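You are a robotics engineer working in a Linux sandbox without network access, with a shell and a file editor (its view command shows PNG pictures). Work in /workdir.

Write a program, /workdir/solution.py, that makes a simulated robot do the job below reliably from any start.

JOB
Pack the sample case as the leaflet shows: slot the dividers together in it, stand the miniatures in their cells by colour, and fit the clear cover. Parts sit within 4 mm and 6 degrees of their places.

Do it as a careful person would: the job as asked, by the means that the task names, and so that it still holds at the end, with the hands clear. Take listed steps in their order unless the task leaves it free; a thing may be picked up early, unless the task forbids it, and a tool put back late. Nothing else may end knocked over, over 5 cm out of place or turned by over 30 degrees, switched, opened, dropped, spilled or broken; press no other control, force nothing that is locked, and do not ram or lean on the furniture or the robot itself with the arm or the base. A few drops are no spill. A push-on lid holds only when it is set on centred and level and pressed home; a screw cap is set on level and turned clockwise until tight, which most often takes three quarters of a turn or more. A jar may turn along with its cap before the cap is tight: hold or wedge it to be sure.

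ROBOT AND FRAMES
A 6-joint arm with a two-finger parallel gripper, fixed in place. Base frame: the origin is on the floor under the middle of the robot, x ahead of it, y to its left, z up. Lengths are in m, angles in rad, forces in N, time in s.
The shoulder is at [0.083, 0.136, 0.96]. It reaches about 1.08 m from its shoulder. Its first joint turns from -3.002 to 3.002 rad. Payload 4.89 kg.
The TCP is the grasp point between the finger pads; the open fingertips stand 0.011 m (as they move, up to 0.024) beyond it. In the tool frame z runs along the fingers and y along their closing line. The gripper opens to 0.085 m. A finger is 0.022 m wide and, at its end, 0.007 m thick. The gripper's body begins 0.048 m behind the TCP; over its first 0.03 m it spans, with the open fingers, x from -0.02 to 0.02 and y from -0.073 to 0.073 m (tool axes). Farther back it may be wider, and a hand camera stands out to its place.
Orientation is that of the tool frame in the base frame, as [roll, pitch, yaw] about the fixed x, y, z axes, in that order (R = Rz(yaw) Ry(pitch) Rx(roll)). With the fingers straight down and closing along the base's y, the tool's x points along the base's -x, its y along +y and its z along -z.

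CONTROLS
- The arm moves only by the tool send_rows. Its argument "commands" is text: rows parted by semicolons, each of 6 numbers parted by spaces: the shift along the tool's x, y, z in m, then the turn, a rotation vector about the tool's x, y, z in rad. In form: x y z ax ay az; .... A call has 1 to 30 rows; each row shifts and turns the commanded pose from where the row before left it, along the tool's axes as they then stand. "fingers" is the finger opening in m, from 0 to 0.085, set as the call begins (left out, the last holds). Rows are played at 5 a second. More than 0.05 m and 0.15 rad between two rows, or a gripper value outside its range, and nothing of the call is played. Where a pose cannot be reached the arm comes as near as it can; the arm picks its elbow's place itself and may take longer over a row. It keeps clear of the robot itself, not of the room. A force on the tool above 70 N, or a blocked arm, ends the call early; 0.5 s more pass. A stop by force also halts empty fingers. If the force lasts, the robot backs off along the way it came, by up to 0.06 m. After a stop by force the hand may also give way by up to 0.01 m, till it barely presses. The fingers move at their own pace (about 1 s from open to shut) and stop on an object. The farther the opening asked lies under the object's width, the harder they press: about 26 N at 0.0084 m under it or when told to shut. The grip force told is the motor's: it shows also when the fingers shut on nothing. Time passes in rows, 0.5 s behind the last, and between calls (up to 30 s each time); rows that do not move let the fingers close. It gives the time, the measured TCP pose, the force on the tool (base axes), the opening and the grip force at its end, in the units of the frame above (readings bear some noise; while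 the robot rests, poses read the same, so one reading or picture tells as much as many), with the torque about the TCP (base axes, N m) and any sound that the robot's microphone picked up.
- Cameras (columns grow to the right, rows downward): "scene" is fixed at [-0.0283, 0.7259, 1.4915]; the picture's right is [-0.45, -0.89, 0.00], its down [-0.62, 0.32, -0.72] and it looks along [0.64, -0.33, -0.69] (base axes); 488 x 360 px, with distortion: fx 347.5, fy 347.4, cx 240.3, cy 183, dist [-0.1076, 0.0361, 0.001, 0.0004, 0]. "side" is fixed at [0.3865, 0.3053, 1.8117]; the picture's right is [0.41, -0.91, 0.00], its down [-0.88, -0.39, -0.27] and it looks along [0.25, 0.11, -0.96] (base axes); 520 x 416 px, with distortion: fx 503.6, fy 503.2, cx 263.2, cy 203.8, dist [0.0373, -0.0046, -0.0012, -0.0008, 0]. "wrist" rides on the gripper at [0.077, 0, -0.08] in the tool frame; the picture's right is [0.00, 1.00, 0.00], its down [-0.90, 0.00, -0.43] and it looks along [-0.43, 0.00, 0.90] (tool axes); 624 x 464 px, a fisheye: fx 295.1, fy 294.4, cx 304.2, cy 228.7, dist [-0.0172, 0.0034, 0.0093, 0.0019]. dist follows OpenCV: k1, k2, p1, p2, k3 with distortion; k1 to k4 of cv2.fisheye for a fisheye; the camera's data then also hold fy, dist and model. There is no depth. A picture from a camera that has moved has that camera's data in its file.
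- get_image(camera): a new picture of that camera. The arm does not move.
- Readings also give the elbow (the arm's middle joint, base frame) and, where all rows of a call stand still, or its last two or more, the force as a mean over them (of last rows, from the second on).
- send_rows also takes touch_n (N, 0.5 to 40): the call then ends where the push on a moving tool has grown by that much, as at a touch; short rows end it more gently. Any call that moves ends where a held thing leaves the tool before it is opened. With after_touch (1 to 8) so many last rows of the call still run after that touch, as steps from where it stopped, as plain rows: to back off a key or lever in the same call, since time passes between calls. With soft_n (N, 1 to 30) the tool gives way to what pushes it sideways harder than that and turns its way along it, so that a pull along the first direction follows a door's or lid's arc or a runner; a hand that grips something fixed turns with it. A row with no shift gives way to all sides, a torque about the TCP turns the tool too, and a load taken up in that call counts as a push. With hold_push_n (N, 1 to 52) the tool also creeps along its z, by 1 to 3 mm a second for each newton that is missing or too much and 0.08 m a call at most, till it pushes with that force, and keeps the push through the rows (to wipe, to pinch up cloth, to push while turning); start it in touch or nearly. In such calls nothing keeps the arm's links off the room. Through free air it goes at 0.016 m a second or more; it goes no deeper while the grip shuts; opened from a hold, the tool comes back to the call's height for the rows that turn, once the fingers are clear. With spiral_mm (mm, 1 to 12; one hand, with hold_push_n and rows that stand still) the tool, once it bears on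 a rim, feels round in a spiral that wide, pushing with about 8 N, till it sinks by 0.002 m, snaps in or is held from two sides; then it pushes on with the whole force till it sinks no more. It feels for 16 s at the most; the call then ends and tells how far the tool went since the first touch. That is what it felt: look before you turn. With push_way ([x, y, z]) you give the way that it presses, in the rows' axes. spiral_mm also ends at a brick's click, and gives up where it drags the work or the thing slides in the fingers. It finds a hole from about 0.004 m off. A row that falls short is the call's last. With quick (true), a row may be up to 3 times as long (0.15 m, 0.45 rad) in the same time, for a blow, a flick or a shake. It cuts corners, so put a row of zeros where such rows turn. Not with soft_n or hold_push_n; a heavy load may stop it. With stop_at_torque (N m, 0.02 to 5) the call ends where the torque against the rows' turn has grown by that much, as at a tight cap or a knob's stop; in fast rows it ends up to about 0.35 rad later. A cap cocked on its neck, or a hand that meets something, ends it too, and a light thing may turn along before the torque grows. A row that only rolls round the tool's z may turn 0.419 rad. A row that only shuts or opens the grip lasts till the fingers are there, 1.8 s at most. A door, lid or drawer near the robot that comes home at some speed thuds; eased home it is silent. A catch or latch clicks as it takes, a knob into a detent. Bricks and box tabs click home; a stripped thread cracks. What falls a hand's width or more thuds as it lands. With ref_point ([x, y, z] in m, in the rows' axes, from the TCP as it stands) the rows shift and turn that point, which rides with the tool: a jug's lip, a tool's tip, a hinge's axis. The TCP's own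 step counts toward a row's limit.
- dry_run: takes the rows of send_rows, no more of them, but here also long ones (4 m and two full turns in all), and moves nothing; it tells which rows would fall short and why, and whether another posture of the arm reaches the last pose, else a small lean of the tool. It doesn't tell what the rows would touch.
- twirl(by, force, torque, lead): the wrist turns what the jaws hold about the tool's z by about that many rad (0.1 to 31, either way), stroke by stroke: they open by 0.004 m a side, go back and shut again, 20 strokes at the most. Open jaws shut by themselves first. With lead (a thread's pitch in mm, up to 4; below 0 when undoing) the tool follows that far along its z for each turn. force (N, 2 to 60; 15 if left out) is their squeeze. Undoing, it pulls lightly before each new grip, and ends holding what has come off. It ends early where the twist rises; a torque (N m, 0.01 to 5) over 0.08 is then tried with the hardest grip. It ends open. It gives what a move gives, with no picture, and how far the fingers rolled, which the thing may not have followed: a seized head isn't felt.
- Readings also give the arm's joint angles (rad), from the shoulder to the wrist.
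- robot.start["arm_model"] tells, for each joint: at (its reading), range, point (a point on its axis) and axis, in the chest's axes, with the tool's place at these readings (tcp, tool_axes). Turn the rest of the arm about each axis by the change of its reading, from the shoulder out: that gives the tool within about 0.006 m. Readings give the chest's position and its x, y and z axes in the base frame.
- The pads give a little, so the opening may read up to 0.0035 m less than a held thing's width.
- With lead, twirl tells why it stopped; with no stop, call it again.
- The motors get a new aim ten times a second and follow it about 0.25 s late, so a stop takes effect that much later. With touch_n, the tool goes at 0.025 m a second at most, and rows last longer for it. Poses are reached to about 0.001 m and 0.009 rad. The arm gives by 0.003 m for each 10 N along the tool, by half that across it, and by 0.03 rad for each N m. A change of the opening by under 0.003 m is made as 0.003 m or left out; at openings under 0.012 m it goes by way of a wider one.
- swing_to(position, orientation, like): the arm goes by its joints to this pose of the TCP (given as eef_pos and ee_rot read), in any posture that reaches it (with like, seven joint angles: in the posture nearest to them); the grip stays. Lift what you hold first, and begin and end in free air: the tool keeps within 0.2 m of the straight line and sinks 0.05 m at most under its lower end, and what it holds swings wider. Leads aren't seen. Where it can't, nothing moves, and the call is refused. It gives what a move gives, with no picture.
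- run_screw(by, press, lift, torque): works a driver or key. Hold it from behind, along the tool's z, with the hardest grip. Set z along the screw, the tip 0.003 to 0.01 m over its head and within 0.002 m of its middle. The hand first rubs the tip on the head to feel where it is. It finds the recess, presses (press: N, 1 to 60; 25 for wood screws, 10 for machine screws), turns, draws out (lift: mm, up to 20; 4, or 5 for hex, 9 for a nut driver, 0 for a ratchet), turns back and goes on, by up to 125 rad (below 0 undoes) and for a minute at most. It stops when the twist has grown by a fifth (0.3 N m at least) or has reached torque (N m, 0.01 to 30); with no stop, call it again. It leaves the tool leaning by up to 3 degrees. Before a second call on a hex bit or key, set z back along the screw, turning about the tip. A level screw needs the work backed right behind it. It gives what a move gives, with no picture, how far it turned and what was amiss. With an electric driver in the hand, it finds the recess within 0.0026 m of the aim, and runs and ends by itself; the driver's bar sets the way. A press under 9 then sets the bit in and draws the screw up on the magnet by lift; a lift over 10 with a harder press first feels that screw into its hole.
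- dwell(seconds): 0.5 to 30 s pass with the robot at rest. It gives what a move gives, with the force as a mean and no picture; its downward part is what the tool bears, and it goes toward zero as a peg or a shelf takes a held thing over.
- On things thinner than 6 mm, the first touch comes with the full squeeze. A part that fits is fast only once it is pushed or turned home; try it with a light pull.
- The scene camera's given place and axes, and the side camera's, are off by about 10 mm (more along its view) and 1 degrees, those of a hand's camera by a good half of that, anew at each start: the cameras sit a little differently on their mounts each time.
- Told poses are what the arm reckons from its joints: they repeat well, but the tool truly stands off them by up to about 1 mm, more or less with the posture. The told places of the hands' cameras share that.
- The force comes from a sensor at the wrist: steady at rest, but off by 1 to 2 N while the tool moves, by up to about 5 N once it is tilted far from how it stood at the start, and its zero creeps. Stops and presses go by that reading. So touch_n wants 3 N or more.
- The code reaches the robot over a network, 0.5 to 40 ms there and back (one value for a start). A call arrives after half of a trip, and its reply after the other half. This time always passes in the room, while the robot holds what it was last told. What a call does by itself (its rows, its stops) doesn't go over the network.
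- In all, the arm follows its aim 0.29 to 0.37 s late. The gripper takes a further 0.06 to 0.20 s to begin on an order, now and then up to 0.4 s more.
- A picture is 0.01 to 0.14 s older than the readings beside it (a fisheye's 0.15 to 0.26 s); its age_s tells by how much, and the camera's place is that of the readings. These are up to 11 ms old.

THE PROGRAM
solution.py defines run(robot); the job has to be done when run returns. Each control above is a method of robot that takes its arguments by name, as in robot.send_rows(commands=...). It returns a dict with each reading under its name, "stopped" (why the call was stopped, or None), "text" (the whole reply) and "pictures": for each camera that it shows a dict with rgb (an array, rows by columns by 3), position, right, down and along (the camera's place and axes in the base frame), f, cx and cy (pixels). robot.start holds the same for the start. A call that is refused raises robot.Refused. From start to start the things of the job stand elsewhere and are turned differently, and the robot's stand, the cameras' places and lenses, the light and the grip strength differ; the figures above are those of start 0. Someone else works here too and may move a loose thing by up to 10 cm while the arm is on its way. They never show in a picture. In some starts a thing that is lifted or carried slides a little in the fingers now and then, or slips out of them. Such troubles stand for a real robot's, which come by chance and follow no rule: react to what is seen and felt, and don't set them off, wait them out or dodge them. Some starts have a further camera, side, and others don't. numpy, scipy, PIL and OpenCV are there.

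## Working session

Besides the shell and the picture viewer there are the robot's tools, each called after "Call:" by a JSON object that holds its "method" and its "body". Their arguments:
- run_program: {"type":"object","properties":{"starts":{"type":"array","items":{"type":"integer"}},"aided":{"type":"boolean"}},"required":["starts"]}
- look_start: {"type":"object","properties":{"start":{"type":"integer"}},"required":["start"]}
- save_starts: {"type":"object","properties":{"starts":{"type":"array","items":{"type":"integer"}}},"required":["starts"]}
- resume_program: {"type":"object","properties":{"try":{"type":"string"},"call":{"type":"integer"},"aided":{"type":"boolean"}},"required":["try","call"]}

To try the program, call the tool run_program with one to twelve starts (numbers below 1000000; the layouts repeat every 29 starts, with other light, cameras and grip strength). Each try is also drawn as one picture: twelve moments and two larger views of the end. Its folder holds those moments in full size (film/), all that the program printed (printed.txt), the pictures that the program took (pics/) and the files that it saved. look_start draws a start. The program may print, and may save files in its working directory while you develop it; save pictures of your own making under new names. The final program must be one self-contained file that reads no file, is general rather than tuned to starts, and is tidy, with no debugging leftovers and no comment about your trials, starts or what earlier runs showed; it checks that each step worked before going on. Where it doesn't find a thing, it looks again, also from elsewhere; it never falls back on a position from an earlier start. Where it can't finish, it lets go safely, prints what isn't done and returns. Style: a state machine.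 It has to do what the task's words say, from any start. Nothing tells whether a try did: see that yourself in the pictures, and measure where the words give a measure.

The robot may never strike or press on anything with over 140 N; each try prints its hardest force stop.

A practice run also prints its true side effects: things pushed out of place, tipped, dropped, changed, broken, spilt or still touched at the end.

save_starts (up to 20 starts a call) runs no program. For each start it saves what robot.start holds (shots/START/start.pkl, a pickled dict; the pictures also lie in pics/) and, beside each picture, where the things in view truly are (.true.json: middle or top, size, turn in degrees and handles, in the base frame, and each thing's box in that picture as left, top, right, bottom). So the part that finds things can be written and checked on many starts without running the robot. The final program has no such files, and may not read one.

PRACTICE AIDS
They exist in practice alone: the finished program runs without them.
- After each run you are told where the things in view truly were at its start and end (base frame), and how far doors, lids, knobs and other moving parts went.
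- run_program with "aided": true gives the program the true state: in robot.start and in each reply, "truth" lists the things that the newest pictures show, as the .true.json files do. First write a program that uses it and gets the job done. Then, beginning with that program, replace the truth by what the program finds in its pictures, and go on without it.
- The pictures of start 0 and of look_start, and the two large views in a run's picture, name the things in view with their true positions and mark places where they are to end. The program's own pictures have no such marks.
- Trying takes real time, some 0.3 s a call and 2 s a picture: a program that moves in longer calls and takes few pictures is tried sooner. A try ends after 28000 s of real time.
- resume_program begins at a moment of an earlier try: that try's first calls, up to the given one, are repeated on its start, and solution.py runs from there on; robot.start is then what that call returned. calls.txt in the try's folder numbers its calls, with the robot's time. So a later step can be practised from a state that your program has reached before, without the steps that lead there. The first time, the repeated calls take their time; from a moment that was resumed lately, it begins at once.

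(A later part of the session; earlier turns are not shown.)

```bash
cd /workdir/dev && cat mk.sh && ./mk.sh final && wc -l /workdir/solution.py && python -m py_compile /workdir/solution.py && sed -n 1,420p /workdir/solution.py
```

```text
#!/bin/sh
cd /workdir/dev; if [ "$1" = final ]; then cat p1_arm.py p2_eye.py p3_find.py p3b_fallen.py p4_plan.py p5_job.py > ../solution.py; else cat p1_arm.py p2_eye.py p3_find.py p3b_fallen.py p4_plan.py p5_job.py devtail.py > ../solution.py; fi; cd /workdir/tmp; python3 -c "exec(open('../solution.py').read())" && wc -l ../solution.py
1957 ../solution.py
1957 /workdir/solution.py
import collections
import functools
import itertools
import math
from dataclasses import dataclass

import cv2
import numpy as np
from scipy.ndimage import gaussian_filter1d, maximum_filter1d
from scipy.spatial.transform import Rotation

MM = 0.001
DEG = math.pi / 180
UP = np.array([0.0, 0.0, 1.0])


# ---------------------------------------------------------------- geometry

def unit(v):
    return v / np.linalg.norm(v, axis=-1, keepdims=True)


def wrap(angle, period=2 * math.pi):
    return (angle + period / 2) % period - period / 2


def heading(angle):
    return np.array([math.cos(angle), math.sin(angle), 0.0])


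def bearing(v):
    return math.atan2(v[1], v[0])


def span(v):
    """A vector's length on the table's plane."""
    return math.hypot(v[0], v[1])


def turn(rotvec):
    return cv2.Rodrigues(np.asarray(rotvec, float))[0]


def turn_of(matrix):
    return Rotation.from_matrix(matrix).as_rotvec()


class Pose:
    """A rigid placement: position p and axes R (as columns)."""

    def __init__(self, p=(0, 0, 0), R=None):
        self.p = np.array(p, float)
        self.R = np.eye(3) if R is None else np.array(R, float)

    @staticmethod
    def level(p, yaw):
        return Pose(p, turn(yaw * UP))

    @property
    def yaw(self):
        return bearing(self.R[:, 0])

    def __matmul__(self, other):
        return Pose(self(other.p), self.R @ other.R)

    def __call__(self, points):
        return np.asarray(points, float) @ self.R.T + self.p

    def inverse(self):
        return Pose(-self.p @ self.R, self.R.T)

    def shifted(self, by):
        return Pose(self.p + by, self.R)

    def raised(self, by):
        return self.shifted(by * UP)

    def at_height(self, z):
        return self.raised(z - self.p[2])

    def nudged(self, twist):
        """The pose after a shift and a turn in its own axes."""
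        return self @ Pose(twist[:3], turn(twist[3:]))

    def to(self, other):
        """The shift and turn in its own axes that lead to another pose."""
        step = self.inverse() @ other
        return np.r_[step.p, turn_of(step.R)]


def hand_axes(facing, lean=0.0):
    """Tool axes with the fingers down and the camera looking along `facing`; `lean` swings the tips that way."""
    ahead, left = heading(facing), heading(facing + math.pi / 2)
    return turn(-lean * left) @ np.column_stack([-ahead, left, -UP])


# ---------------------------------------------------------------- the arm

SHOULDER = np.array([0.06, 0.0, 0.96])
WRIST_OFFSET, WRIST_LINK, HAND_LENGTH = 0.133, 0.100, 0.242
STRETCH = 0.811
ROLL_LIMIT = 165 * DEG
CAMERA_ON_HAND = np.array([0.077, 0.0, -0.080])
ROW_SHIFT, ROW_TURN, ROWS_PER_CALL = 0.045, 0.14, 30


def wrist_frame(pose):
    """The wrist's place from the shoulder, the first joint's angle and the directions of the two wrist links."""
    z = pose.R[:, 2]
    wrist = pose.p - HAND_LENGTH * z - SHOULDER
    swing = bearing(wrist) - math.asin(min(1.0, WRIST_OFFSET / span(wrist)))
    across = heading(swing + math.pi / 2)
    return wrist, swing, across, unit(np.cross(z, across))


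def posture(pose):
    """Shoulder-to-wrist distance, first joint and last joint that a tool pose needs."""
    wrist, swing, across, link = wrist_frame(pose)
    stretch = np.linalg.norm(wrist - WRIST_LINK * link - WRIST_OFFSET * across)
    roll = math.atan2(-pose.R[:, 0] @ np.cross(pose.R[:, 2], link), -pose.R[:, 0] @ link)
    return stretch, swing, roll


def wrist_points(pose):
    """Points on the underside of the wrist's housings."""
    wrist, _, across, link = wrist_frame(pose)
    spine = np.array([(0, 0), (0.05, 0), (0.11, 0), (0.1, 0.06), (0.1, 0.12), (0.1, 0.16)]) @ [link, across]
    rim = [0.025 * heading(k * math.pi / 2) - 0.045 * UP for k in range(4)]
    return (SHOULDER + wrist - spine[:, None] + rim).reshape(-1, 3)


def drawn_in(pose):
    """The pose moved towards the shoulder as far as the arm's length demands."""
    inward = -heading(bearing(pose.p - SHOULDER))
    for _ in range(20):
        excess = posture(pose)[0] - STRETCH - 0.002
        if excess < 0:
            break
        pose = pose.shifted(inward * (excess + 0.0005))
    return pose


def blend(start, goal):
    """A function from 0..1 to the poses of a straight move that keeps the last joint in range."""
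    ends = []
    for pose in (start, goal):
        z = pose.R[:, 2]
        axis = np.cross(-UP, z)
        tilt = axis * math.acos(np.clip(-z[2], -1, 1)) / max(np.linalg.norm(axis), 1e-9)
        facing = bearing(-turn(-tilt) @ pose.R[:, 0])
        _, swing, roll = posture(pose)
        ends.append(np.r_[pose.p, turn(-facing * UP) @ tilt, swing - roll + wrap(facing - swing + roll)])

    def between(share):
        v = ends[0] + share * (ends[1] - ends[0])
        return Pose(v[:3], turn(v[6] * UP) @ turn(v[3:6]) @ hand_axes(0.0))

    return between, abs(ends[1][6] - ends[0][6]) + np.linalg.norm(ends[1][3:6] - ends[0][3:6])


class Arm:
    """Moves the tool in base coordinates and keeps the newest readings."""

    def __init__(self, robot):
        self.robot = robot
        self.note(robot.start)
        self.aim = self.pose

    def note(self, reply):
        self.pose = Pose(reply["eef_pos"], Rotation.from_euler("xyz", reply["ee_rot"]).as_matrix())
        self.force = np.array(reply.get("mean force", reply["ft_force"]), float)
        self.width = reply["gripper_width"]
        self.stopped = reply["stopped"]

    def play(self, poses, **options):
        """Sends the poses as rows; True if the tool came to the last of them."""
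        for first in range(0, len(poses), ROWS_PER_CALL):
            batch = poses[first:first + ROWS_PER_CALL]
            rows = [before.to(after) for before, after in zip([self.aim] + batch, batch)]
            self.note(self.robot.send_rows(commands=";".join(" ".join("%.6f" % v for v in row) for row in rows),
                                           **options))
            miss = batch[-1].to(self.pose)
            gap = np.linalg.norm(miss[:3]) + 0.1 * np.linalg.norm(miss[3:])
            if self.stopped or gap > 12 * MM:
                self.aim = self.pose
                return False
            self.aim = batch[-1].nudged(miss * (1.0 if gap > 2.5 * MM else 0.3))
        return True

    def move(self, *goals, step=ROW_SHIFT, rest=0, **options):
        """Straight moves through the goals, with `rest` still rows at the end."""
        poses, start = [], self.aim
        for goal in goals:
            between, angle = blend(start, goal)
            count = math.ceil(max(np.linalg.norm(goal.p - start.p) / step, angle / ROW_TURN, 1e-6))
            for count in range(count, 4 * count):
                leg = [drawn_in(between((i + 1) / count)) for i in range(count)]
                if all(np.linalg.norm(a.p - b.p) < 0.049 for a, b in zip([start] + leg, leg)):
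                    break
            poses += leg
            start = leg[-1]
        return self.play(poses + [start] * rest, **options)

    def feel(self, goal, newtons=5.0, step=5 * MM, rest=0):
        """A slow move that ends at a touch; True if it touched."""
        return not self.move(goal, step=step, rest=rest, touch_n=newtons)

    def fingers(self, opening):
        self.play([self.aim], fingers=opening)


# ---------------------------------------------------------------- pictures

def ramp(value, low, high):
    return np.clip((value - low) / (high - low), 0, 1)


def box(x, y, z):
    """Corners of a box; a number stands for a span about zero. All in mm."""
    spans = [(-s / 2, s / 2) if np.isscalar(s) else s for s in (x, y, z)]
    return np.array(list(itertools.product(*spans)), float) * MM


def lathe(*profile):
    """Points of a round solid from (radius, height) pairs in mm."""
    angles = np.linspace(0, 2 * math.pi, 48, endpoint=False)
    return np.vstack([np.c_[r * np.cos(angles), r * np.sin(angles), np.full(48, z)] for r, z in profile]) * MM


def fingertip(opening):
    """How far the fingertips stand beyond the TCP."""
    return float(np.interp(opening, [0.0, 0.02, 0.04, 0.06, 0.085], [0.024, 0.0237, 0.022, 0.0185, 0.011]))


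def camera_on_hand():
    along = unit(np.array([-0.43, 0.0, 0.903]))
    right = np.array([0.0, 1.0, 0.0])
    return Pose(CAMERA_ON_HAND, np.column_stack([right, np.cross(along, right), along]))


class View:
    """A picture of the hand camera, with colours relative to the grey of the table."""

    def __init__(self, picture, hand, opening, mount=None):
        self.hand, self.depth = hand, None
        self.pose = hand @ (mount or camera_on_hand())
        self.focal = np.array([picture["f"], picture["fy"]], float)
        self.centre = np.array([picture["cx"], picture["cy"]], float)
        self.bend = np.array(picture["dist"], float)
        rgb = picture["rgb"].astype(np.float32)
        self.clear = self.unhidden(rgb.shape[:2], opening, 2.0 if mount else 9.0)
        seen = rgb[self.clear > 0]
        pale = seen[np.ptp(seen, axis=1) < 0.25 * seen.max(axis=1)]
        pale = pale if len(pale) > 500 else seen
        level = pale.sum(axis=1)
        self.rgb = rgb / np.median(pale[level > 0.6 * np.percentile(level, 90)], axis=0)

    def unhidden(self, size, opening, margin):
        """1 where the picture shows the room, 0 on the gripper and outside the lens."""
        rows, columns = np.indices(size)
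        clear = np.float32(np.hypot(columns - self.centre[0], rows - self.centre[1]) < 1.04 * self.focal[0])
        half, tip = opening / 2 / MM, fingertip(opening) / MM + margin
        pieces = [box((-20, 20 + margin), (y, y + 20), (-75, -26 + margin)) for y in range(-90, 90, 20)]
        for side in (-1, 1):
            pieces.append(box(22 + 2 * margin, (half - margin, half + 8 + margin), (-30, tip)) * [1, side, 1])
            pieces.append(box(27 + 2 * margin, (half - margin, half + 20 + margin), (-60, tip - 36)) * [1, side, 1])
        self.blank(clear, map(self.hand, pieces))
        return cv2.erode(clear, np.ones((5, 5), np.uint8), borderValue=0)

    def blank(self, image, solids):
        for solid in solids:
            cv2.fillConvexPoly(image, cv2.convexHull(self.pixels(solid).astype(np.int32)), 0)

    def bent(self, angle):
        """How far from the picture's centre, in focal lengths, the lens puts a ray that is this far off its axis."""
        return angle * np.polyval(np.r_[self.bend[::-1], 1.0], angle * angle)

    def pixels(self, points, pose=None):
        pose = pose or self.pose
        c = (np.asarray(points) - pose.p) @ pose.R
        radius = np.hypot(c[..., 0], c[..., 1]) + 1e-12
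        angle = np.minimum(np.arctan2(radius, c[..., 2]), 1.5)
        return c[..., :2] * (self.bent(angle) / radius)[..., None] * self.focal + self.centre

    def rays(self):
        """The direction in which each pixel looks."""
        angles = np.linspace(0, 1.5, 200)
        spots = (np.dstack(np.indices(self.clear.shape)[::-1]) - self.centre) / self.focal
        bent = np.linalg.norm(spots, axis=2, keepdims=True) + 1e-9
        angle = np.interp(bent, self.bent(angles), angles)
        return np.dstack([spots * np.sin(angle) / bent, np.cos(angle)]) @ self.pose.R.T

    def hide_behind(self, parts):
        """From now on the view counts nothing as shown that lies behind the boxes around these parts' pieces."""
        rays, depth = self.rays(), np.ones_like(self.clear)
        for part in parts:
            eye, own = part.pose.inverse()(self.pose.p), np.moveaxis(rays @ part.pose.R + 1e-9, 2, 0).copy()
            for piece in SOLIDS[part.kind]:
                walls = [(corner - eye)[:, None, None] / own for corner in (piece.min(axis=0), piece.max(axis=0))]
                enter, leave = np.minimum(*walls).max(axis=0), np.maximum(*walls).min(axis=0)
                np.minimum(depth, enter, out=depth, where=(0 < enter) & (enter < leave), casting="unsafe")
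        self.depth = cv2.GaussianBlur(depth, (0, 0), 0.7)

    @functools.lru_cache(maxsize=28)
    def map(self, name):
        if name in CONTRASTS:
            return self.rgb @ np.array(CONTRASTS[name], np.float32)
        return LIKENESS[name](*cv2.split(cv2.GaussianBlur(self.rgb, (0, 0), 0.8) + 0.03)).astype(np.float32)

    @staticmethod
    def read(image, pixels):
        shape = pixels.shape[:-1] + image.shape[2:]
        if not pixels.size:
            return np.zeros(shape, np.float32)
        grid = pixels.astype(np.float32).reshape(-1, pixels.shape[-2], 2)
        return cv2.remap(image, grid, None, cv2.INTER_LINEAR).reshape(shape)

    def at(self, name, points):
        """A map's values at points of the room, and whether the picture shows them."""
        pixels = self.pixels(points)
        clear = self.read(self.clear, pixels)
        if self.depth is not None:
            in_front = self.read(self.depth, pixels) - np.linalg.norm(points - self.pose.p, axis=-1)
            clear = clear * ramp(in_front, 0, 4 * MM)
        return self.read(self.map(name), pixels), clear


# Linear mixes of red, green and blue in which a part stands out brighter than what is around it.
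CONTRASTS = {
    "brown": (2.7, -2.85, -0.85),
    "yellow": (0.4, 0.6, -1.0),
    "wood": (1.2, 0.4, -1.1),
    "pale": (1 / 3, 1 / 3, 1 / 3),
}


def slits(r, _, b):
    warmth = np.log(np.maximum(1.5 * r - 0.5 * b, 0.03))
    return ramp(cv2.morphologyEx(warmth, cv2.MORPH_BLACKHAT, cv2.getStructuringElement(cv2.MORPH_ELLIPSE, (9, 9))),
                0.05, 0.5)


def brass(r, g, b):
    return ramp(b / g, 0.90, 0.65) * ramp(g / r, 0.60, 0.72) * ramp(g / r, 1.12, 1.02)


def bars(*channels):
    thin = cv2.morphologyEx(brass(*channels), cv2.MORPH_TOPHAT, cv2.getStructuringElement(cv2.MORPH_ELLIPSE, (13, 13)))
    return np.sqrt(cv2.GaussianBlur(ramp(thin, 0.15, 0.7), (0, 0), 3))


def rims(*channels):
    slopes = np.gradient(cv2.GaussianBlur(np.log(np.dstack(channels)), (0, 0), 0.7), axis=(0, 1))
    return np.tanh(np.sqrt(np.square(slopes).mean(axis=(0, 3))) / 0.03)


# How much a spot looks like a material, a narrow dark slit, a brass bar or an edge, from 0 to 1.
LIKENESS = {
    "slit": slits,
    "rim": rims,
    "bar": bars,
    "brass": brass,
    "case": lambda r, g, b: (ramp(r / g, 1.04, 1.16) * ramp(g, 0.72, 0.52) * ramp(r / g, 2.6, 2.1)
                             * ramp(g / b, 1.55, 1.3)),
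    "gold": lambda r, g, b: (np.maximum(ramp(b / g, 0.66, 0.46), ramp(b / g, 0.93, 0.85) * ramp(g, 1.35, 1.55))
                             * ramp(g / r, 0.55, 0.66) * ramp(g / r, 1.15, 1.05)),
    "tan": lambda r, g, b: (ramp(b / g, 0.92, 0.82) * ramp(b / g, 0.35, 0.48) * ramp(g / r, 0.55, 0.65)
                            * ramp(g / r, 1.05, 0.99)),
    "cream": lambda r, g, b: (ramp(b / g, 0.94, 0.88) * ramp(b / g, 0.62, 0.72) * ramp(g / r, 0.86, 0.92)
                              * ramp(g, 0.3, 0.5)),
    "birch": lambda r, g, b: (ramp(g / r, 0.83, 0.88) * ramp(g / r, 0.98, 0.955) * ramp(b / g, 0.70, 0.78)
                              * ramp(g, 0.3, 0.45)),
    "red": lambda r, g, b: ramp(r / g, 1.6, 2.4) * ramp(r, 0.3, 0.5) * ramp(b / g, 0.7, 0.9),
    "blue": lambda r, g, b: ramp(b / np.maximum(r, g), 1.2, 1.7),
    "green": lambda r, g, b: ramp(g / r, 1.25, 1.8) * ramp(g / b, 1.05, 1.3),
    "white": lambda r, g, b: (ramp(np.minimum(np.minimum(r, g), b) / np.maximum(np.maximum(r, g), b), 0.68, 0.8)
                              * ramp(g, 0.45, 0.7)),
    "ivory": lambda r, g, b: ramp(b / r, 0.62, 0.75) * ramp(b / r, 1.02, 0.95) * ramp(g, 0.5, 1.3),
}


# ---------------------------------------------------------------- fitting outlines

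def silhouette(view, points):
    """The corners of a convex solid that lie on its outline, in order around it."""
    towards = unit(points.mean(axis=0) - view.pose.p)
    across = unit(np.cross(towards, view.pose.R[:, 0]))
    local = (points - view.pose.p) @ np.column_stack([across, np.cross(towards, across), towards])
    flat = local[:, :2] / np.maximum(local[:, 2:], 1e-3)
    return points[cv2.convexHull(flat.astype(np.float32), returnPoints=False)[:, 0]]


def covered(view, rim, points, margin):
    """Whether points are seen inside an outline, or outside it by less than an angle."""
    rays = unit(rim - view.pose.p)
    walls = np.cross(rays, np.roll(rays, -1, axis=0))
    walls = unit(walls[np.linalg.norm(walls, axis=1) > 1e-9])
    walls *= np.sign(walls @ rays.mean(axis=0))[:, None]
    return (unit(points - view.pose.p) @ walls.T).min(axis=1) > -margin


def outline(view, pose, pieces, hiders=(), spacing=4.0):
    """Spots on the visible outline of a part: own coordinates, pixels and outward normals."""
    rims = [silhouette(view, pose(piece)) for piece in pieces]
    points, normals = [], []
    for rim in rims:
        loop = np.vstack([rim, rim[:1]])
        sides = np.diff(loop, axis=0)
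        lengths = np.linalg.norm(np.diff(view.pixels(loop), axis=0), axis=1) + 1e-6
        starts = np.r_[0, np.cumsum(lengths)]
        count = max(16, int(starts[-1] / spacing))
        where = (np.arange(count) + 0.5) * starts[-1] / count
        index = np.searchsorted(starts, where) - 1
        spots = loop[index] + sides[index] * ((where - starts[index]) / lengths[index])[:, None]
        outward = unit(np.cross(sides[index], spots - view.pose.p))
        outward *= np.sign(((spots - rim.mean(axis=0)) * outward).sum(axis=1))[:, None]
        keep = np.ones(count, bool)
        for other in rims:
            if other is not rim:
                keep &= ~covered(view, other, spots, 0.0)
```

```bash
sed -n 420,900p /workdir/solution.py
```

```text
                keep &= ~covered(view, other, spots, 0.0)
        for other in hiders:
            keep &= ~covered(view, silhouette(view, other), spots, 0.012) | (spots[:, 2] > other[:, 2].max())
        along = unit(view.pixels(spots + 1e-4 * unit(sides[index])) - view.pixels(spots))
        normal = along[:, ::-1] * [1, -1]
        normal *= np.sign(((view.pixels(spots + 1e-4 * outward) - view.pixels(spots)) * normal).sum(axis=1))[:, None]
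        points.append(spots[keep])
        normals.append(normal[keep])
    points, normals = np.vstack(points), np.vstack(normals)
    pixels = view.pixels(points)
    shown = view.read(view.clear, pixels) > 0.99
    return pose.inverse()(points[shown]), pixels[shown], normals[shown]


def find_edges(view, contrast, pixels, normals, reach, least):
    """How far out along each normal the contrast drops most, and whether it drops enough."""
    steps = np.arange(-reach - 3, reach + 3.01, 0.5)
    lines = pixels[:, None] + steps[:, None] * normals[:, None]
    aside = normals[:, None, ::-1] * [1, -1]
    profile = np.mean([view.read(view.map(contrast), lines + k * aside) for k in (-1.2, 0, 1.2)], axis=0)
    drop = -2 * gaussian_filter1d(profile, 1.6, axis=1, order=1)[:, 5:-5]
    steps = steps[5:-5]
    peaks = (drop[:, 1:-1] >= drop[:, :-2]) & (drop[:, 1:-1] > drop[:, 2:])
    merit = np.where(peaks, drop[:, 1:-1] * (1 - 0.5 * (steps[1:-1] / reach) ** 2), 0)
    best = merit.argmax(axis=1) + 1
    before, peak, after = (drop[np.arange(len(best)), best + k] for k in (-1, 0, 1))
    offset = steps[best] + 0.25 * (before - after) / np.minimum(before - 2 * peak + after, -1e-6)
    return offset, (merit.max(axis=1) > 0) & (peak > least)


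@dataclass
class Look:
    """Convex pieces of a part whose joint outline shows in one contrast."""
    pieces: list
    contrast: str
    least: float = 0.04


@dataclass
class Fit:
    pose: Pose
    support: float
    spots: int
    spread: np.ndarray
    mount: Pose = None


SLIDING = (1, 1, 0, 0, 0, 0)


def fit(views, pose, looks, freedom, reaches=(10, 6, 3, 2), hiders=(), mount=None):
    """Lays a part's outline onto the edges in the views.

    `freedom` is how far (m, rad) each of the part's six coordinates may be expected to be off.
    Where a `mount` is given, the camera's seat on the hand is fitted as well.
    """
    give = np.r_[freedom, [0.01] * 3 + [0.02] * 3 if mount else []]
    active = np.flatnonzero(give)
    first_pose, first_mount, state = pose, mount, np.zeros(len(give))

    def placed(values):
        return first_pose.nudged(values[:6]), mount and first_mount.nudged(values[6:])

    def misses(values, marks):
        part, seat = placed(values)
        return np.concatenate([((view.pixels(part(own), seat and view.hand @ seat) - target) * normal).sum(axis=1)
                               for view, own, target, normal in marks])

    result = Fit(pose, 0.0, 0, np.full(6, np.inf), mount)
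    for reach in reaches:
        marks, total = [], 0
        for view, look in itertools.product(views, looks):
            if mount:
                view.pose = view.hand @ result.mount
            own, pixels, normals = outline(view, result.pose, look.pieces, hiders)
            total += len(own)
            offset, found = find_edges(view, look.contrast, pixels, normals, reach, look.least)
            marks.append((view, own[found], (pixels + offset[:, None] * normals)[found], normals[found]))
        if sum(len(mark[1]) for mark in marks) < 8:
            return Fit(result.pose, 0.0, total, np.full(6, np.inf), result.mount)
        miss = misses(state, marks)
        slopes = np.column_stack([(misses(state + 1e-5 * np.eye(len(give))[k], marks) - miss) / 1e-5 for k in active])
        prior = np.diag(1 / give[active] ** 2)
        change = np.zeros(len(active))
        for scale in np.geomspace(reach / 2, max(reach / 8, 0.35), 6):
            weight = 1 / (1 + ((miss + slopes @ change) / scale) ** 2) ** 2
            normal_matrix = slopes.T @ (slopes * weight[:, None]) + prior
            change = -np.linalg.solve(normal_matrix, slopes.T @ (weight * miss) + prior @ state[active])
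        state[active] += change
        spread = np.zeros(len(give))
        spread[active] = np.sqrt(np.diag(np.linalg.inv(normal_matrix)))
        part, seat = placed(state)
        result = Fit(part, np.sum(np.abs(miss + slopes @ change) < 1.0) / total, total, spread[:6], seat)
    return result


# ---------------------------------------------------------------- searching the table

def each(views, name, points):
    """A map's values at the points in each of the views, and whether that view shows them."""
    return np.array([view.at(name, points) for view in views]).swapaxes(0, 1)


def lay(views, name, points):
    """The mean of a map over the views that show each of the points, steeper looks counting more."""
    total = weights = 0
    for view in views:
        values, shown = view.at(name, points)
        weight = shown * unit(view.pose.p - points)[..., 2] ** 6
        total, weights = total + values * weight, weights + weight
    return (total / (weights + 1e-3)).astype(np.float32)


def shown(views, points):
    """1 at the points that one of the views shows."""
    return np.max([view.read(view.clear, view.pixels(points)) for view in views], axis=0)


class Plan:
    """A square grid on the table, onto which pictures are laid at any height."""

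    def __init__(self, centre, radius, pitch, margin=0.14):
        self.pitch, self.z = pitch, centre[2]
        count = round((radius + margin) / pitch)
        ticks = np.arange(-count, count + 1) * pitch
        self.x, self.y = np.meshgrid(centre[0] + ticks, centre[1] + ticks)
        self.inside = np.hypot(self.x - centre[0], self.y - centre[1]) <= radius

    def points(self, height):
        return np.dstack([self.x, self.y, np.full_like(self.x, self.z + height)])

    def lay(self, views, name, height):
        return lay(views, name, self.points(height))

    def stencil(self, yaw, zones):
        """A kernel that sums the weighted means over rectangular frames (weight, outer size, inner size)."""
        half = math.ceil(max(math.hypot(*outer) for _, outer, _ in zones) * MM / 2 / self.pitch)
        x, y = np.meshgrid(*[np.arange(-half, half + 1) * self.pitch] * 2)
        along = np.abs(x * math.cos(yaw) + y * math.sin(yaw))
        across = np.abs(y * math.cos(yaw) - x * math.sin(yaw))

        def within(size):
            return (ramp(size[0] * MM / 2 - along, -self.pitch / 2, self.pitch / 2)
                    * ramp(size[1] * MM / 2 - across, -self.pitch / 2, self.pitch / 2))

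        kernel = 0
        for weight, outer, inner in zones:
            area = within(outer) - (within(inner) if inner else 0)
            kernel = kernel + weight * area / area.sum()
        return kernel.astype(np.float32)

    def peaks(self, score, apart, least, most):
        """Grid indices of the highest scores that lie some way apart."""
        score, found = np.where(self.inside, score, -1), []
        while len(found) < most and score.max() > least:
            index = np.unravel_index(score.argmax(), score.shape)
            found.append(index)
            score[np.hypot(self.x - self.x[index], self.y - self.y[index]) < apart] = -1
        return found

    def search(self, image, zones, least, most=3, step=5 * DEG):
        """The best level poses for a rectangular pattern."""
        best, yaws = np.zeros_like(image), np.zeros_like(image)
        for yaw in np.arange(0, math.pi, step):
            score = cv2.filter2D(image, -1, self.stencil(yaw, zones), borderType=cv2.BORDER_CONSTANT)
            yaws[score > best] = yaw
            best = np.maximum(best, score)
        return [Pose.level([self.x[i], self.y[i], self.z], yaws[i]) for i in self.peaks(best, 0.06, least, most)]


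# ---------------------------------------------------------------- the parts

CELL = 44 * MM
RACK_FLOOR, COMB_HEIGHT = 6 * MM, 16 * MM
FLOOR, LEDGE, LIP = 8 * MM, 43.7 * MM, 54 * MM
DIVIDER_HEIGHT, CAP_TOP, COVER_TOP, KNOB_TOP = 44 * MM, 98 * MM, 72 * MM, 96 * MM
COLOURS = ("red", "blue", "green", "white")
DIVIDERS = {"long": 179 * MM, "short": 127 * MM}
SLOTS = [Pose([0, k * 30 * MM, RACK_FLOOR]) for k in range(-2, 3)]

CASE_BODY = [box(194.7, 150.8, (0, 43.7)), box(182, 138, (30, 54))]
CAP = lathe((9, 80), (9, 98))
CAP_FACE = lathe((9, 97))
BOTTLE = lathe((15, 0), (18, 66), (17.6, 72), (14.5, 77), (9, 80))
SHOULDERS = lathe((17, 44), (18, 66), (17.6, 72), (14.5, 77), (9, 80))
KNOB = box(41.5, 14, (71, 96))
CAP_MIDDLE = 89 * MM * UP
ON_ITS_SIDE = Pose([49 * MM, 0, 15 * MM], turn([0, -87.4 * DEG, 0]))
UPSIDE_DOWN = Pose(DIVIDER_HEIGHT * UP, turn([0, math.pi, 0]))


def cover_bars():
    def at(middle):
        return middle - 1.55, middle + 1.55

    bars = [box(at(x), at(y), (2, 71)) for x in (-96.1, 96.1) for y in (-74, 74)]
    for z, side in itertools.product((2, 71), (-1, 1)):
        bars += [box(195.3, at(74 * side), at(z)), box(at(96.1 * side), 151.1, at(z))]
    return bars


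# How each kind of part shows in a picture. A part's origin is the middle of its underside.
LOOKS = {
    "case": [Look(CASE_BODY, "brown", 0.05)],
    "long": [Look([box(span, 3, (43.99, 44)) for span in ((-89.5, -48), (-40, -4), (4, 40), (48, 89.5))],
                  "wood", 0.02)],
    "short": [Look([box(127, 3, (43.99, 44))], "wood", 0.02)],
    "cover": [Look(cover_bars() + [KNOB], "yellow", 0.02)],
    **{colour: [Look([CAP_FACE], "yellow", 0.03)] for colour in COLOURS},
}

# The convex pieces that each kind of part fills.
SOLIDS = {
    "case": [box(195, 151, (0, 8))] + [box(195, (64 * side, 75.5 * side), (0, 54)) for side in (-1, 1)]
    + [box((86.5 * side, 97.5 * side), 151, (0, 54)) for side in (-1, 1)],
    "rack": [box(175, 155, (0, 6))] + [box((44 * side, 66 * side), 155, (0, 22)) for side in (-1, 1)],
    "cover": [box(195, 151, (0, 72)), KNOB],
    **{kind: [box(length / MM, 3, (0, 44))] for kind, length in DIVIDERS.items()},
    **{colour: [BOTTLE, CAP] for colour in COLOURS},
}


@dataclass(eq=False)
class Part:
    kind: str
    pose: Pose
    astray: bool = False

    @property
    def middle(self):
        corners = np.vstack(SOLIDS[self.kind])
        return self.pose((corners.min(axis=0) + corners.max(axis=0)) / 2)

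    def solids(self):
        return [self.pose(piece) for piece in SOLIDS[self.kind]]

    def hiders(self):
        """The pieces that one can't see through."""
        return [self.pose(piece) for piece in LOOKS["cover"][0].pieces] if self.kind == "cover" else self.solids()

    def apart(self, point):
        return span(self.pose.p - point)


def steepest(views, point, count):
    """The views that show a point from the most nearly overhead."""
    def merit(view):
        around = point + 0.04 * np.array([heading(k * math.pi / 3) for k in range(6)])
        return view.read(view.clear, view.pixels(around)).mean() * unit(view.pose.p - point)[2]

    return sorted(views, key=merit, reverse=True)[:count]


def guess_cases(views, centre, radius):
    """Likely poses of the case: dark brown frames with none of that brown around them."""
    plan = Plan(centre, radius, 4 * MM)
    zones = [(1, (192, 148), (170, 126)), (-1, (250, 206), (224, 180))]
    return plan.search(plan.lay(views, "case", LEDGE), zones, 0.25)


def find_cover(views, centre, radius):
    """The cover, told by the gold frame around its top."""
    plan = Plan(centre, radius, 2.5 * MM)
    zones = [(1, (196, 152), (188, 144)), (-0.5, (180, 136), (160, 116)), (-0.5, (224, 180), (204, 160))]
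    for guess in plan.search(plan.lay(views, "brass", COVER_TOP - MM), zones, 0.12, step=3 * DEG):
        found = fit(steepest(views, guess.p, 2), guess, LOOKS["cover"], (1, 1, 0.003, 0.03, 0.03, 1), (8, 6, 4, 3, 2))
        if found.support > 0.35:
            return Part("cover", found.pose)
    return None


def guess_racks(views, centre, radius, case):
    """Likely poses of the rack: squares of tan or cream wood."""
    plan = Plan(centre, radius, 5 * MM)
    wood = np.maximum(plan.lay(views, "tan", 0.02), plan.lay(views, "cream", 0.02))
    wood[np.hypot(plan.x - case.p[0], plan.y - case.p[1]) < 0.1] = 0
    return plan.search(wood, [(1, (160, 160), None), (-1.5, (240, 240), (205, 205))], 0.25)


def strips(views, foot, along, across):
    """How much each spot of a grid (mm) above `foot` looks like a divider's top edge; 0 where it is hidden."""
    x, y = np.meshgrid(along * MM, across * MM)
    grids = [foot(np.dstack([x, y + aside, 0 * x + DIVIDER_HEIGHT])) for aside in (0, 3.5 * MM, -3.5 * MM)]
    middle, left, right = (lay(views, "wood", grid) for grid in grids)
    seen = np.min([shown(views, grid) for grid in grids], axis=0) > 0.99
    return (ramp(middle - np.maximum(left, right), 0.01, 0.07) - 0.4) * seen


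def find_rack(views, guess):
    """The rack, told by the comb that the dividers in its five slots make."""
    across, best, rack = np.arange(-100, 101), 0.2, None
    for yaw in guess.yaw + np.add.outer([0, 90], np.arange(-12, 13)).ravel() * DEG:
        foot = Pose.level(guess.p, yaw)
        lines = maximum_filter1d(strips(views, foot.raised(RACK_FLOOR), np.arange(-48, 49, 4), across).mean(axis=1), 3)
        comb = np.mean([lines[k:k + 81] for k in range(0, 121, 30)], axis=0)
        if comb.max() > best:
            best, rack = comb.max(), Part("rack", foot @ Pose([0, across[comb.argmax() + 60] * MM, 0]))
    return rack


def between_its_ends(views, part):
    """A standing divider, shifted along itself to where its colour stops at both ends."""
    shifts, half = np.arange(-12, 12.1, 0.5) * MM, DIVIDERS[part.kind] / 2
    merit = -15 * np.abs(shifts)
    for end in (-1, 1):
        along = shifts + end * (half + np.array([[-1.5], [1.5]]) * MM)
        points = part.pose(np.dstack([along, 0 * along, 0 * along + DIVIDER_HEIGHT]))
        inside, outside = lay(views, "wood", points)
        merit += np.tanh((inside - outside) / 0.25) * (shown(views, points).min(axis=0) > 0.99)
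    return Part(part.kind, part.pose @ Pose([shifts[merit.argmax()], 0, 0]))


def find_divider(views, slot):
    """The divider that stands in or near a slot; a long one is cream and has notches in its top edge."""
    along, across, spans = np.arange(-150, 151), np.arange(-5, 5.1, 0.5), np.abs(np.arange(-100, 101))
    middle = slot(np.stack(np.meshgrid(along[110:190] * MM, across * MM, DIVIDER_HEIGHT), axis=-1)[:, :, 0])
    cream = lay(views, "cream", middle).sum(axis=1) / (shown(views, middle).sum(axis=1) + 5)
    kind = "long" if cream.max() > 0.4 else "short"
    pattern = spans < 64 if kind == "short" else (spans < 90) & (spans > 3) & (np.abs(spans - 44) > 3)
    best, guess = 8, None
    for twist in np.arange(-2, 2.1, 0.5) * DEG:
        foot = slot @ Pose.level((0, 0, 0), twist)
        match = cv2.matchTemplate(strips(views, foot, along, across), np.float32(pattern[None]), cv2.TM_CCORR)
        match -= 0.45 * np.abs(along[100:-100])
        row, column = np.unravel_index(match.argmax(), match.shape)
        if match.max() > best:
            best, guess = match.max(), foot @ Pose([along[column + 100] * MM, across[row] * MM, 0])
    if guess is None:
        return None
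    found = fit(views, guess, LOOKS[kind], (0.001, 0.01, 0, 0, 0, 0.05), (5, 3, 2))
    return between_its_ends(views, Part(kind, found.pose)) if found.support > 0.4 else None


def find_held_divider(view, part):
    """The pose of a divider between the fingers, which may sit well off its middle."""
    look = Look(SOLIDS[part.kind], "wood", 0.03)
    top = Look([box(DIVIDERS[part.kind] / MM, 3, (43.99, 44))], "wood", 0.03)

    def merit(along):
        _, pixels, normals = outline(view, rough @ Pose([along, 0, 0]), look.pieces, spacing=1.5)
        offset, found = find_edges(view, look.contrast, pixels, normals, 3, look.least)
        lengths = np.minimum(np.linalg.norm(pixels - np.roll(pixels, 1, axis=0), axis=1), 5)
        return (found * ramp(np.abs(offset), 3.0, 1.0) - 0.5) @ lengths - 0.8 * abs(along) / MM

    rough = fit([view], part.pose, [look], (0, 0.002, 0, 0.01, 0, 0.02), (8, 4, 2)).pose
    rough = rough @ Pose([max(np.arange(-18, 19) * MM, key=merit), 0, 0])
    rough = fit([view], rough, [look], (0.002, 0.001, 0, 0, 0, 0.02), (4, 3, 2)).pose
    pose = part.pose @ Pose([part.pose.to(rough)[0], 0, 0])
    found = fit([view], pose, [top], (0, 0.0005, 0, 0, 0, 0.008), (5, 3, 2))
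    change = pose.to(found.pose)
    return found.pose if abs(change[1]) < 0.9 * MM and abs(change[5]) < 0.014 else pose


def colour_at(views, foot):
    """The colour of a miniature that stands at a place, read off its shoulder."""
    ring = foot + lathe((15, 76), (17, 72))[None]
    shares = {colour: lay(views, colour, ring).mean() for colour in COLOURS}
    best = max(COLOURS[:3], key=shares.get)
    return best if shares[best] > 0.2 else "white" if shares["white"] > 0.35 else None


def find_miniatures(views, centre, radius):
    """The miniatures that stand at the level of `centre`, told by their gold caps."""
    plan = Plan(centre, radius, 2 * MM, 0.03)
    gold = plan.lay(views, "gold", CAP_TOP - 4 * MM)
    score = cv2.filter2D(gold, -1, plan.stencil(0, [(1, (14, 14), None), (-1.5, (44, 44), (32, 32))]))
    parts = []
    for index in plan.peaks(score, 0.03, 0.3, 24):
        guess = Pose([plan.x[index], plan.y[index], centre[2]])
        near = steepest(views, guess.p + CAP_TOP * UP, 2)
        found = fit(near, guess, LOOKS["red"], SLIDING, (6, 4, 3, 2))
        colour = colour_at(near, found.pose.p)
        gold, clear = each(near, "gold", found.pose(CAP_FACE[None] * [0.5, 0.5, 1]))
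        if colour and found.support > 0.35 and (gold + 1 - clear).mean(axis=(1, 2)).min() > 0.3:
            parts.append(Part(colour, found.pose))
    return parts


# ---------------------------------------------------------------- parts that have fallen

def probes(xs, zs):
    """Points in a part's x-z plane, on both sides of its z axis; a width may be a function of the height (mm)."""
    return np.array([(side * (x(z) if callable(x) else x), 0, z) for x in xs for z in zs for side in (-1, 1)]) * MM


def miniature_marks(colour):
    """Its body, its cap and, last, its base."""
    body, heights = "ivory" if colour == "white" else colour, range(10, 70, 11)
    return [(body, 0.6, probes([4, lambda z: 12.5 + z / 22], heights)),
            (body, -0.6, probes([lambda z: 17.5 + z / 22], heights)),
            ("gold", 0.4, probes([2, 6.5], (83, 89, 95))), ("gold", -0.4, probes([11.5], (85, 93))),
            (body, 0.25, lathe((12, 0))[::4])]


# Where each kind of divider has its notches: how far along it, and how high their middles are (mm).
NOTCHES = {"long": ((-44, 0, 44), 33), "short": ((-22, 22), 11)}


def divider_marks(kind):
    half, (notches, z) = DIVIDERS[kind] / 2 / MM, NOTCHES[kind]
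    notches = [notch for notch in notches if notch >= 0]
    between = [at for at in np.arange(half - 6, 0, -10.5) if min(abs(at - notch) for notch in notches) > 5]
    face = np.vstack([probes(between, (6, 22, 38)), probes(notches, (44 - z,))])
    rim = np.vstack([probes(between, (0, 44)), probes([half], (6, 17, 27, 38))])
    return [(name, weight, points + [0, 1.5 * MM, 0]) for name, weight, points in (
        ("birch" if kind == "long" else "tan", 0.4, face), ("rim", -0.6, face), ("rim", 0.3, rim),
        ("slit", 0.3, probes(notches, z + np.array([-8, -3, 3, 8]))))]


def notches_of(part):
    places, z = NOTCHES[part.kind]
    return [part.pose(box((x - 4.5, x + 4.5), 4, (z - 13, z + 13))) for x in places]


def cover_marks():
    frame = [np.linspace(bar[0] + 1.55 * MM, bar[-1] - 1.55 * MM, int(np.ptp(bar, axis=0).max() / 0.02))
             for bar in cover_bars()]
    return [("bar", 1.2, np.vstack(frame)), ("gold", 0.2, probes((5, 16), (78, 90)))]


# Where something must show on a part (positive weight) and where it must not; and points that can't be in other things.
MARKS = {"cover": cover_marks(), **{colour: miniature_marks(colour) for colour in COLOURS},
         **{kind: divider_marks(kind) for kind in DIVIDERS}}
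CORES = {"cover": np.vstack([box(195, 151, (0, 72)), box(100, 80, (70, 72))]),
         **{colour: probes([0], range(15, 95, 15)) for colour in COLOURS},
         **{kind: probes([0, length / 5 / MM, length / 2.5 / MM], (2, 42)) for kind, length in DIVIDERS.items()}}


def resemblance(views, kind, origins, axes, roofs):
    """How well the views bear out each of many poses of a part, unless it would float or stick in other things."""
    total, weights = 0, 0.2
    for view in views:
        frames, sight = axes.copy(), unit(view.pose.p - origins - axes @ CORES[kind].mean(axis=0))
        shares = np.ones((len(MARKS[kind]), len(axes)))
        if kind in COLOURS:
            frames[:, :, 0] = unit(np.cross(axes[:, :, 2], sight))
            frames[:, :, 1] = np.cross(axes[:, :, 2], frames[:, :, 0])
            shares[-1] = ramp(-(axes[:, :, 2] * sight).sum(axis=1), 0.55, 0.75)
        elif kind in DIVIDERS:
            facing = (axes[:, :, 1] * sight).sum(axis=1)
            frames[:, :, 1] *= np.sign(facing)[:, None]
            shares *= ramp(np.abs(facing), 0.15, 0.7)
        for share, (name, weight, points) in zip(shares, MARKS[kind]):
            values, clear = view.at(name, origins[:, None] + points @ frames.swapaxes(1, 2))
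            total = total + share * weight * (values * clear).mean(axis=1)
            weights = weights + share * max(weight, 0) * np.maximum(clear.mean(axis=1), 0.7 * (kind in DIVIDERS))
    gaps = roofs.over(origins[:, None] + CORES[kind] @ axes.swapaxes(1, 2)) + 0.015 * (kind in DIVIDERS)
    return total / weights - 0.6 * ramp(gaps, 6 * MM, -4 * MM).mean(axis=1) - 0.4 * ramp(gaps.min(axis=1), 0.025, 0.05)


def rate(views, part, roofs):
    return resemblance(views, part.kind, part.pose.p[None], part.pose.R[None], roofs)[0]


def home_in(views, part, roofs, shift, swing, freedom=1):
    """Narrows a random search down on the pose that resembles the views most; returns the part and its score."""
    middle, pose, chance = CORES[part.kind].mean(axis=0), part.pose, np.random.default_rng(0)
    for spread in 0.75 ** np.arange(8):
        twists = spread * chance.normal(size=(240, 6)) * np.repeat([shift, swing], 3) * freedom
        axes = pose.R @ Rotation.from_rotvec(twists[:, 3:]).as_matrix()
        scores = resemblance(views, part.kind, pose(middle + twists[:, :3]) - axes @ middle, axes, roofs)
        pose = (pose @ Pose(middle)).nudged(twists[np.argsort(-scores)[:16]].mean(axis=0)) @ Pose(-middle)
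    part = Part(part.kind, pose, True)
    return part, rate(views, part, roofs)


def find_caps(views, centre, radius, highest=0.15):
    """The middles of gold spots of a cap's size at any height, from where the views' rays to them cross."""
    plan, heights = Plan(centre, radius, 3 * MM, 0.02), np.arange(0.01, highest, 7 * MM)
    stencil, scores = plan.stencil(0, [(1, (12, 12), None), (-0.7, (44, 44), (32, 32))]), []
    for height in heights:
        gold, clear = each(views, "gold", plan.points(height))
        scores.append(cv2.filter2D((gold * clear).sum(axis=0) / (clear.sum(axis=0) + 0.6), -1, stencil))
    scores, caps = np.array(scores), []

    def vouches(view, spot):
        gold, clear = view.at("gold", spot + probes([0, 4], (-3, 3))[None])
        ray = unit(spot - view.pose.p)
        return (gold * clear).mean() > 0.4 and all(np.linalg.norm(np.cross(ray, cap - spot)) > 0.014 for cap in caps)

    for index in plan.peaks(scores.max(axis=0), 0.02, 0.3, 60):
```

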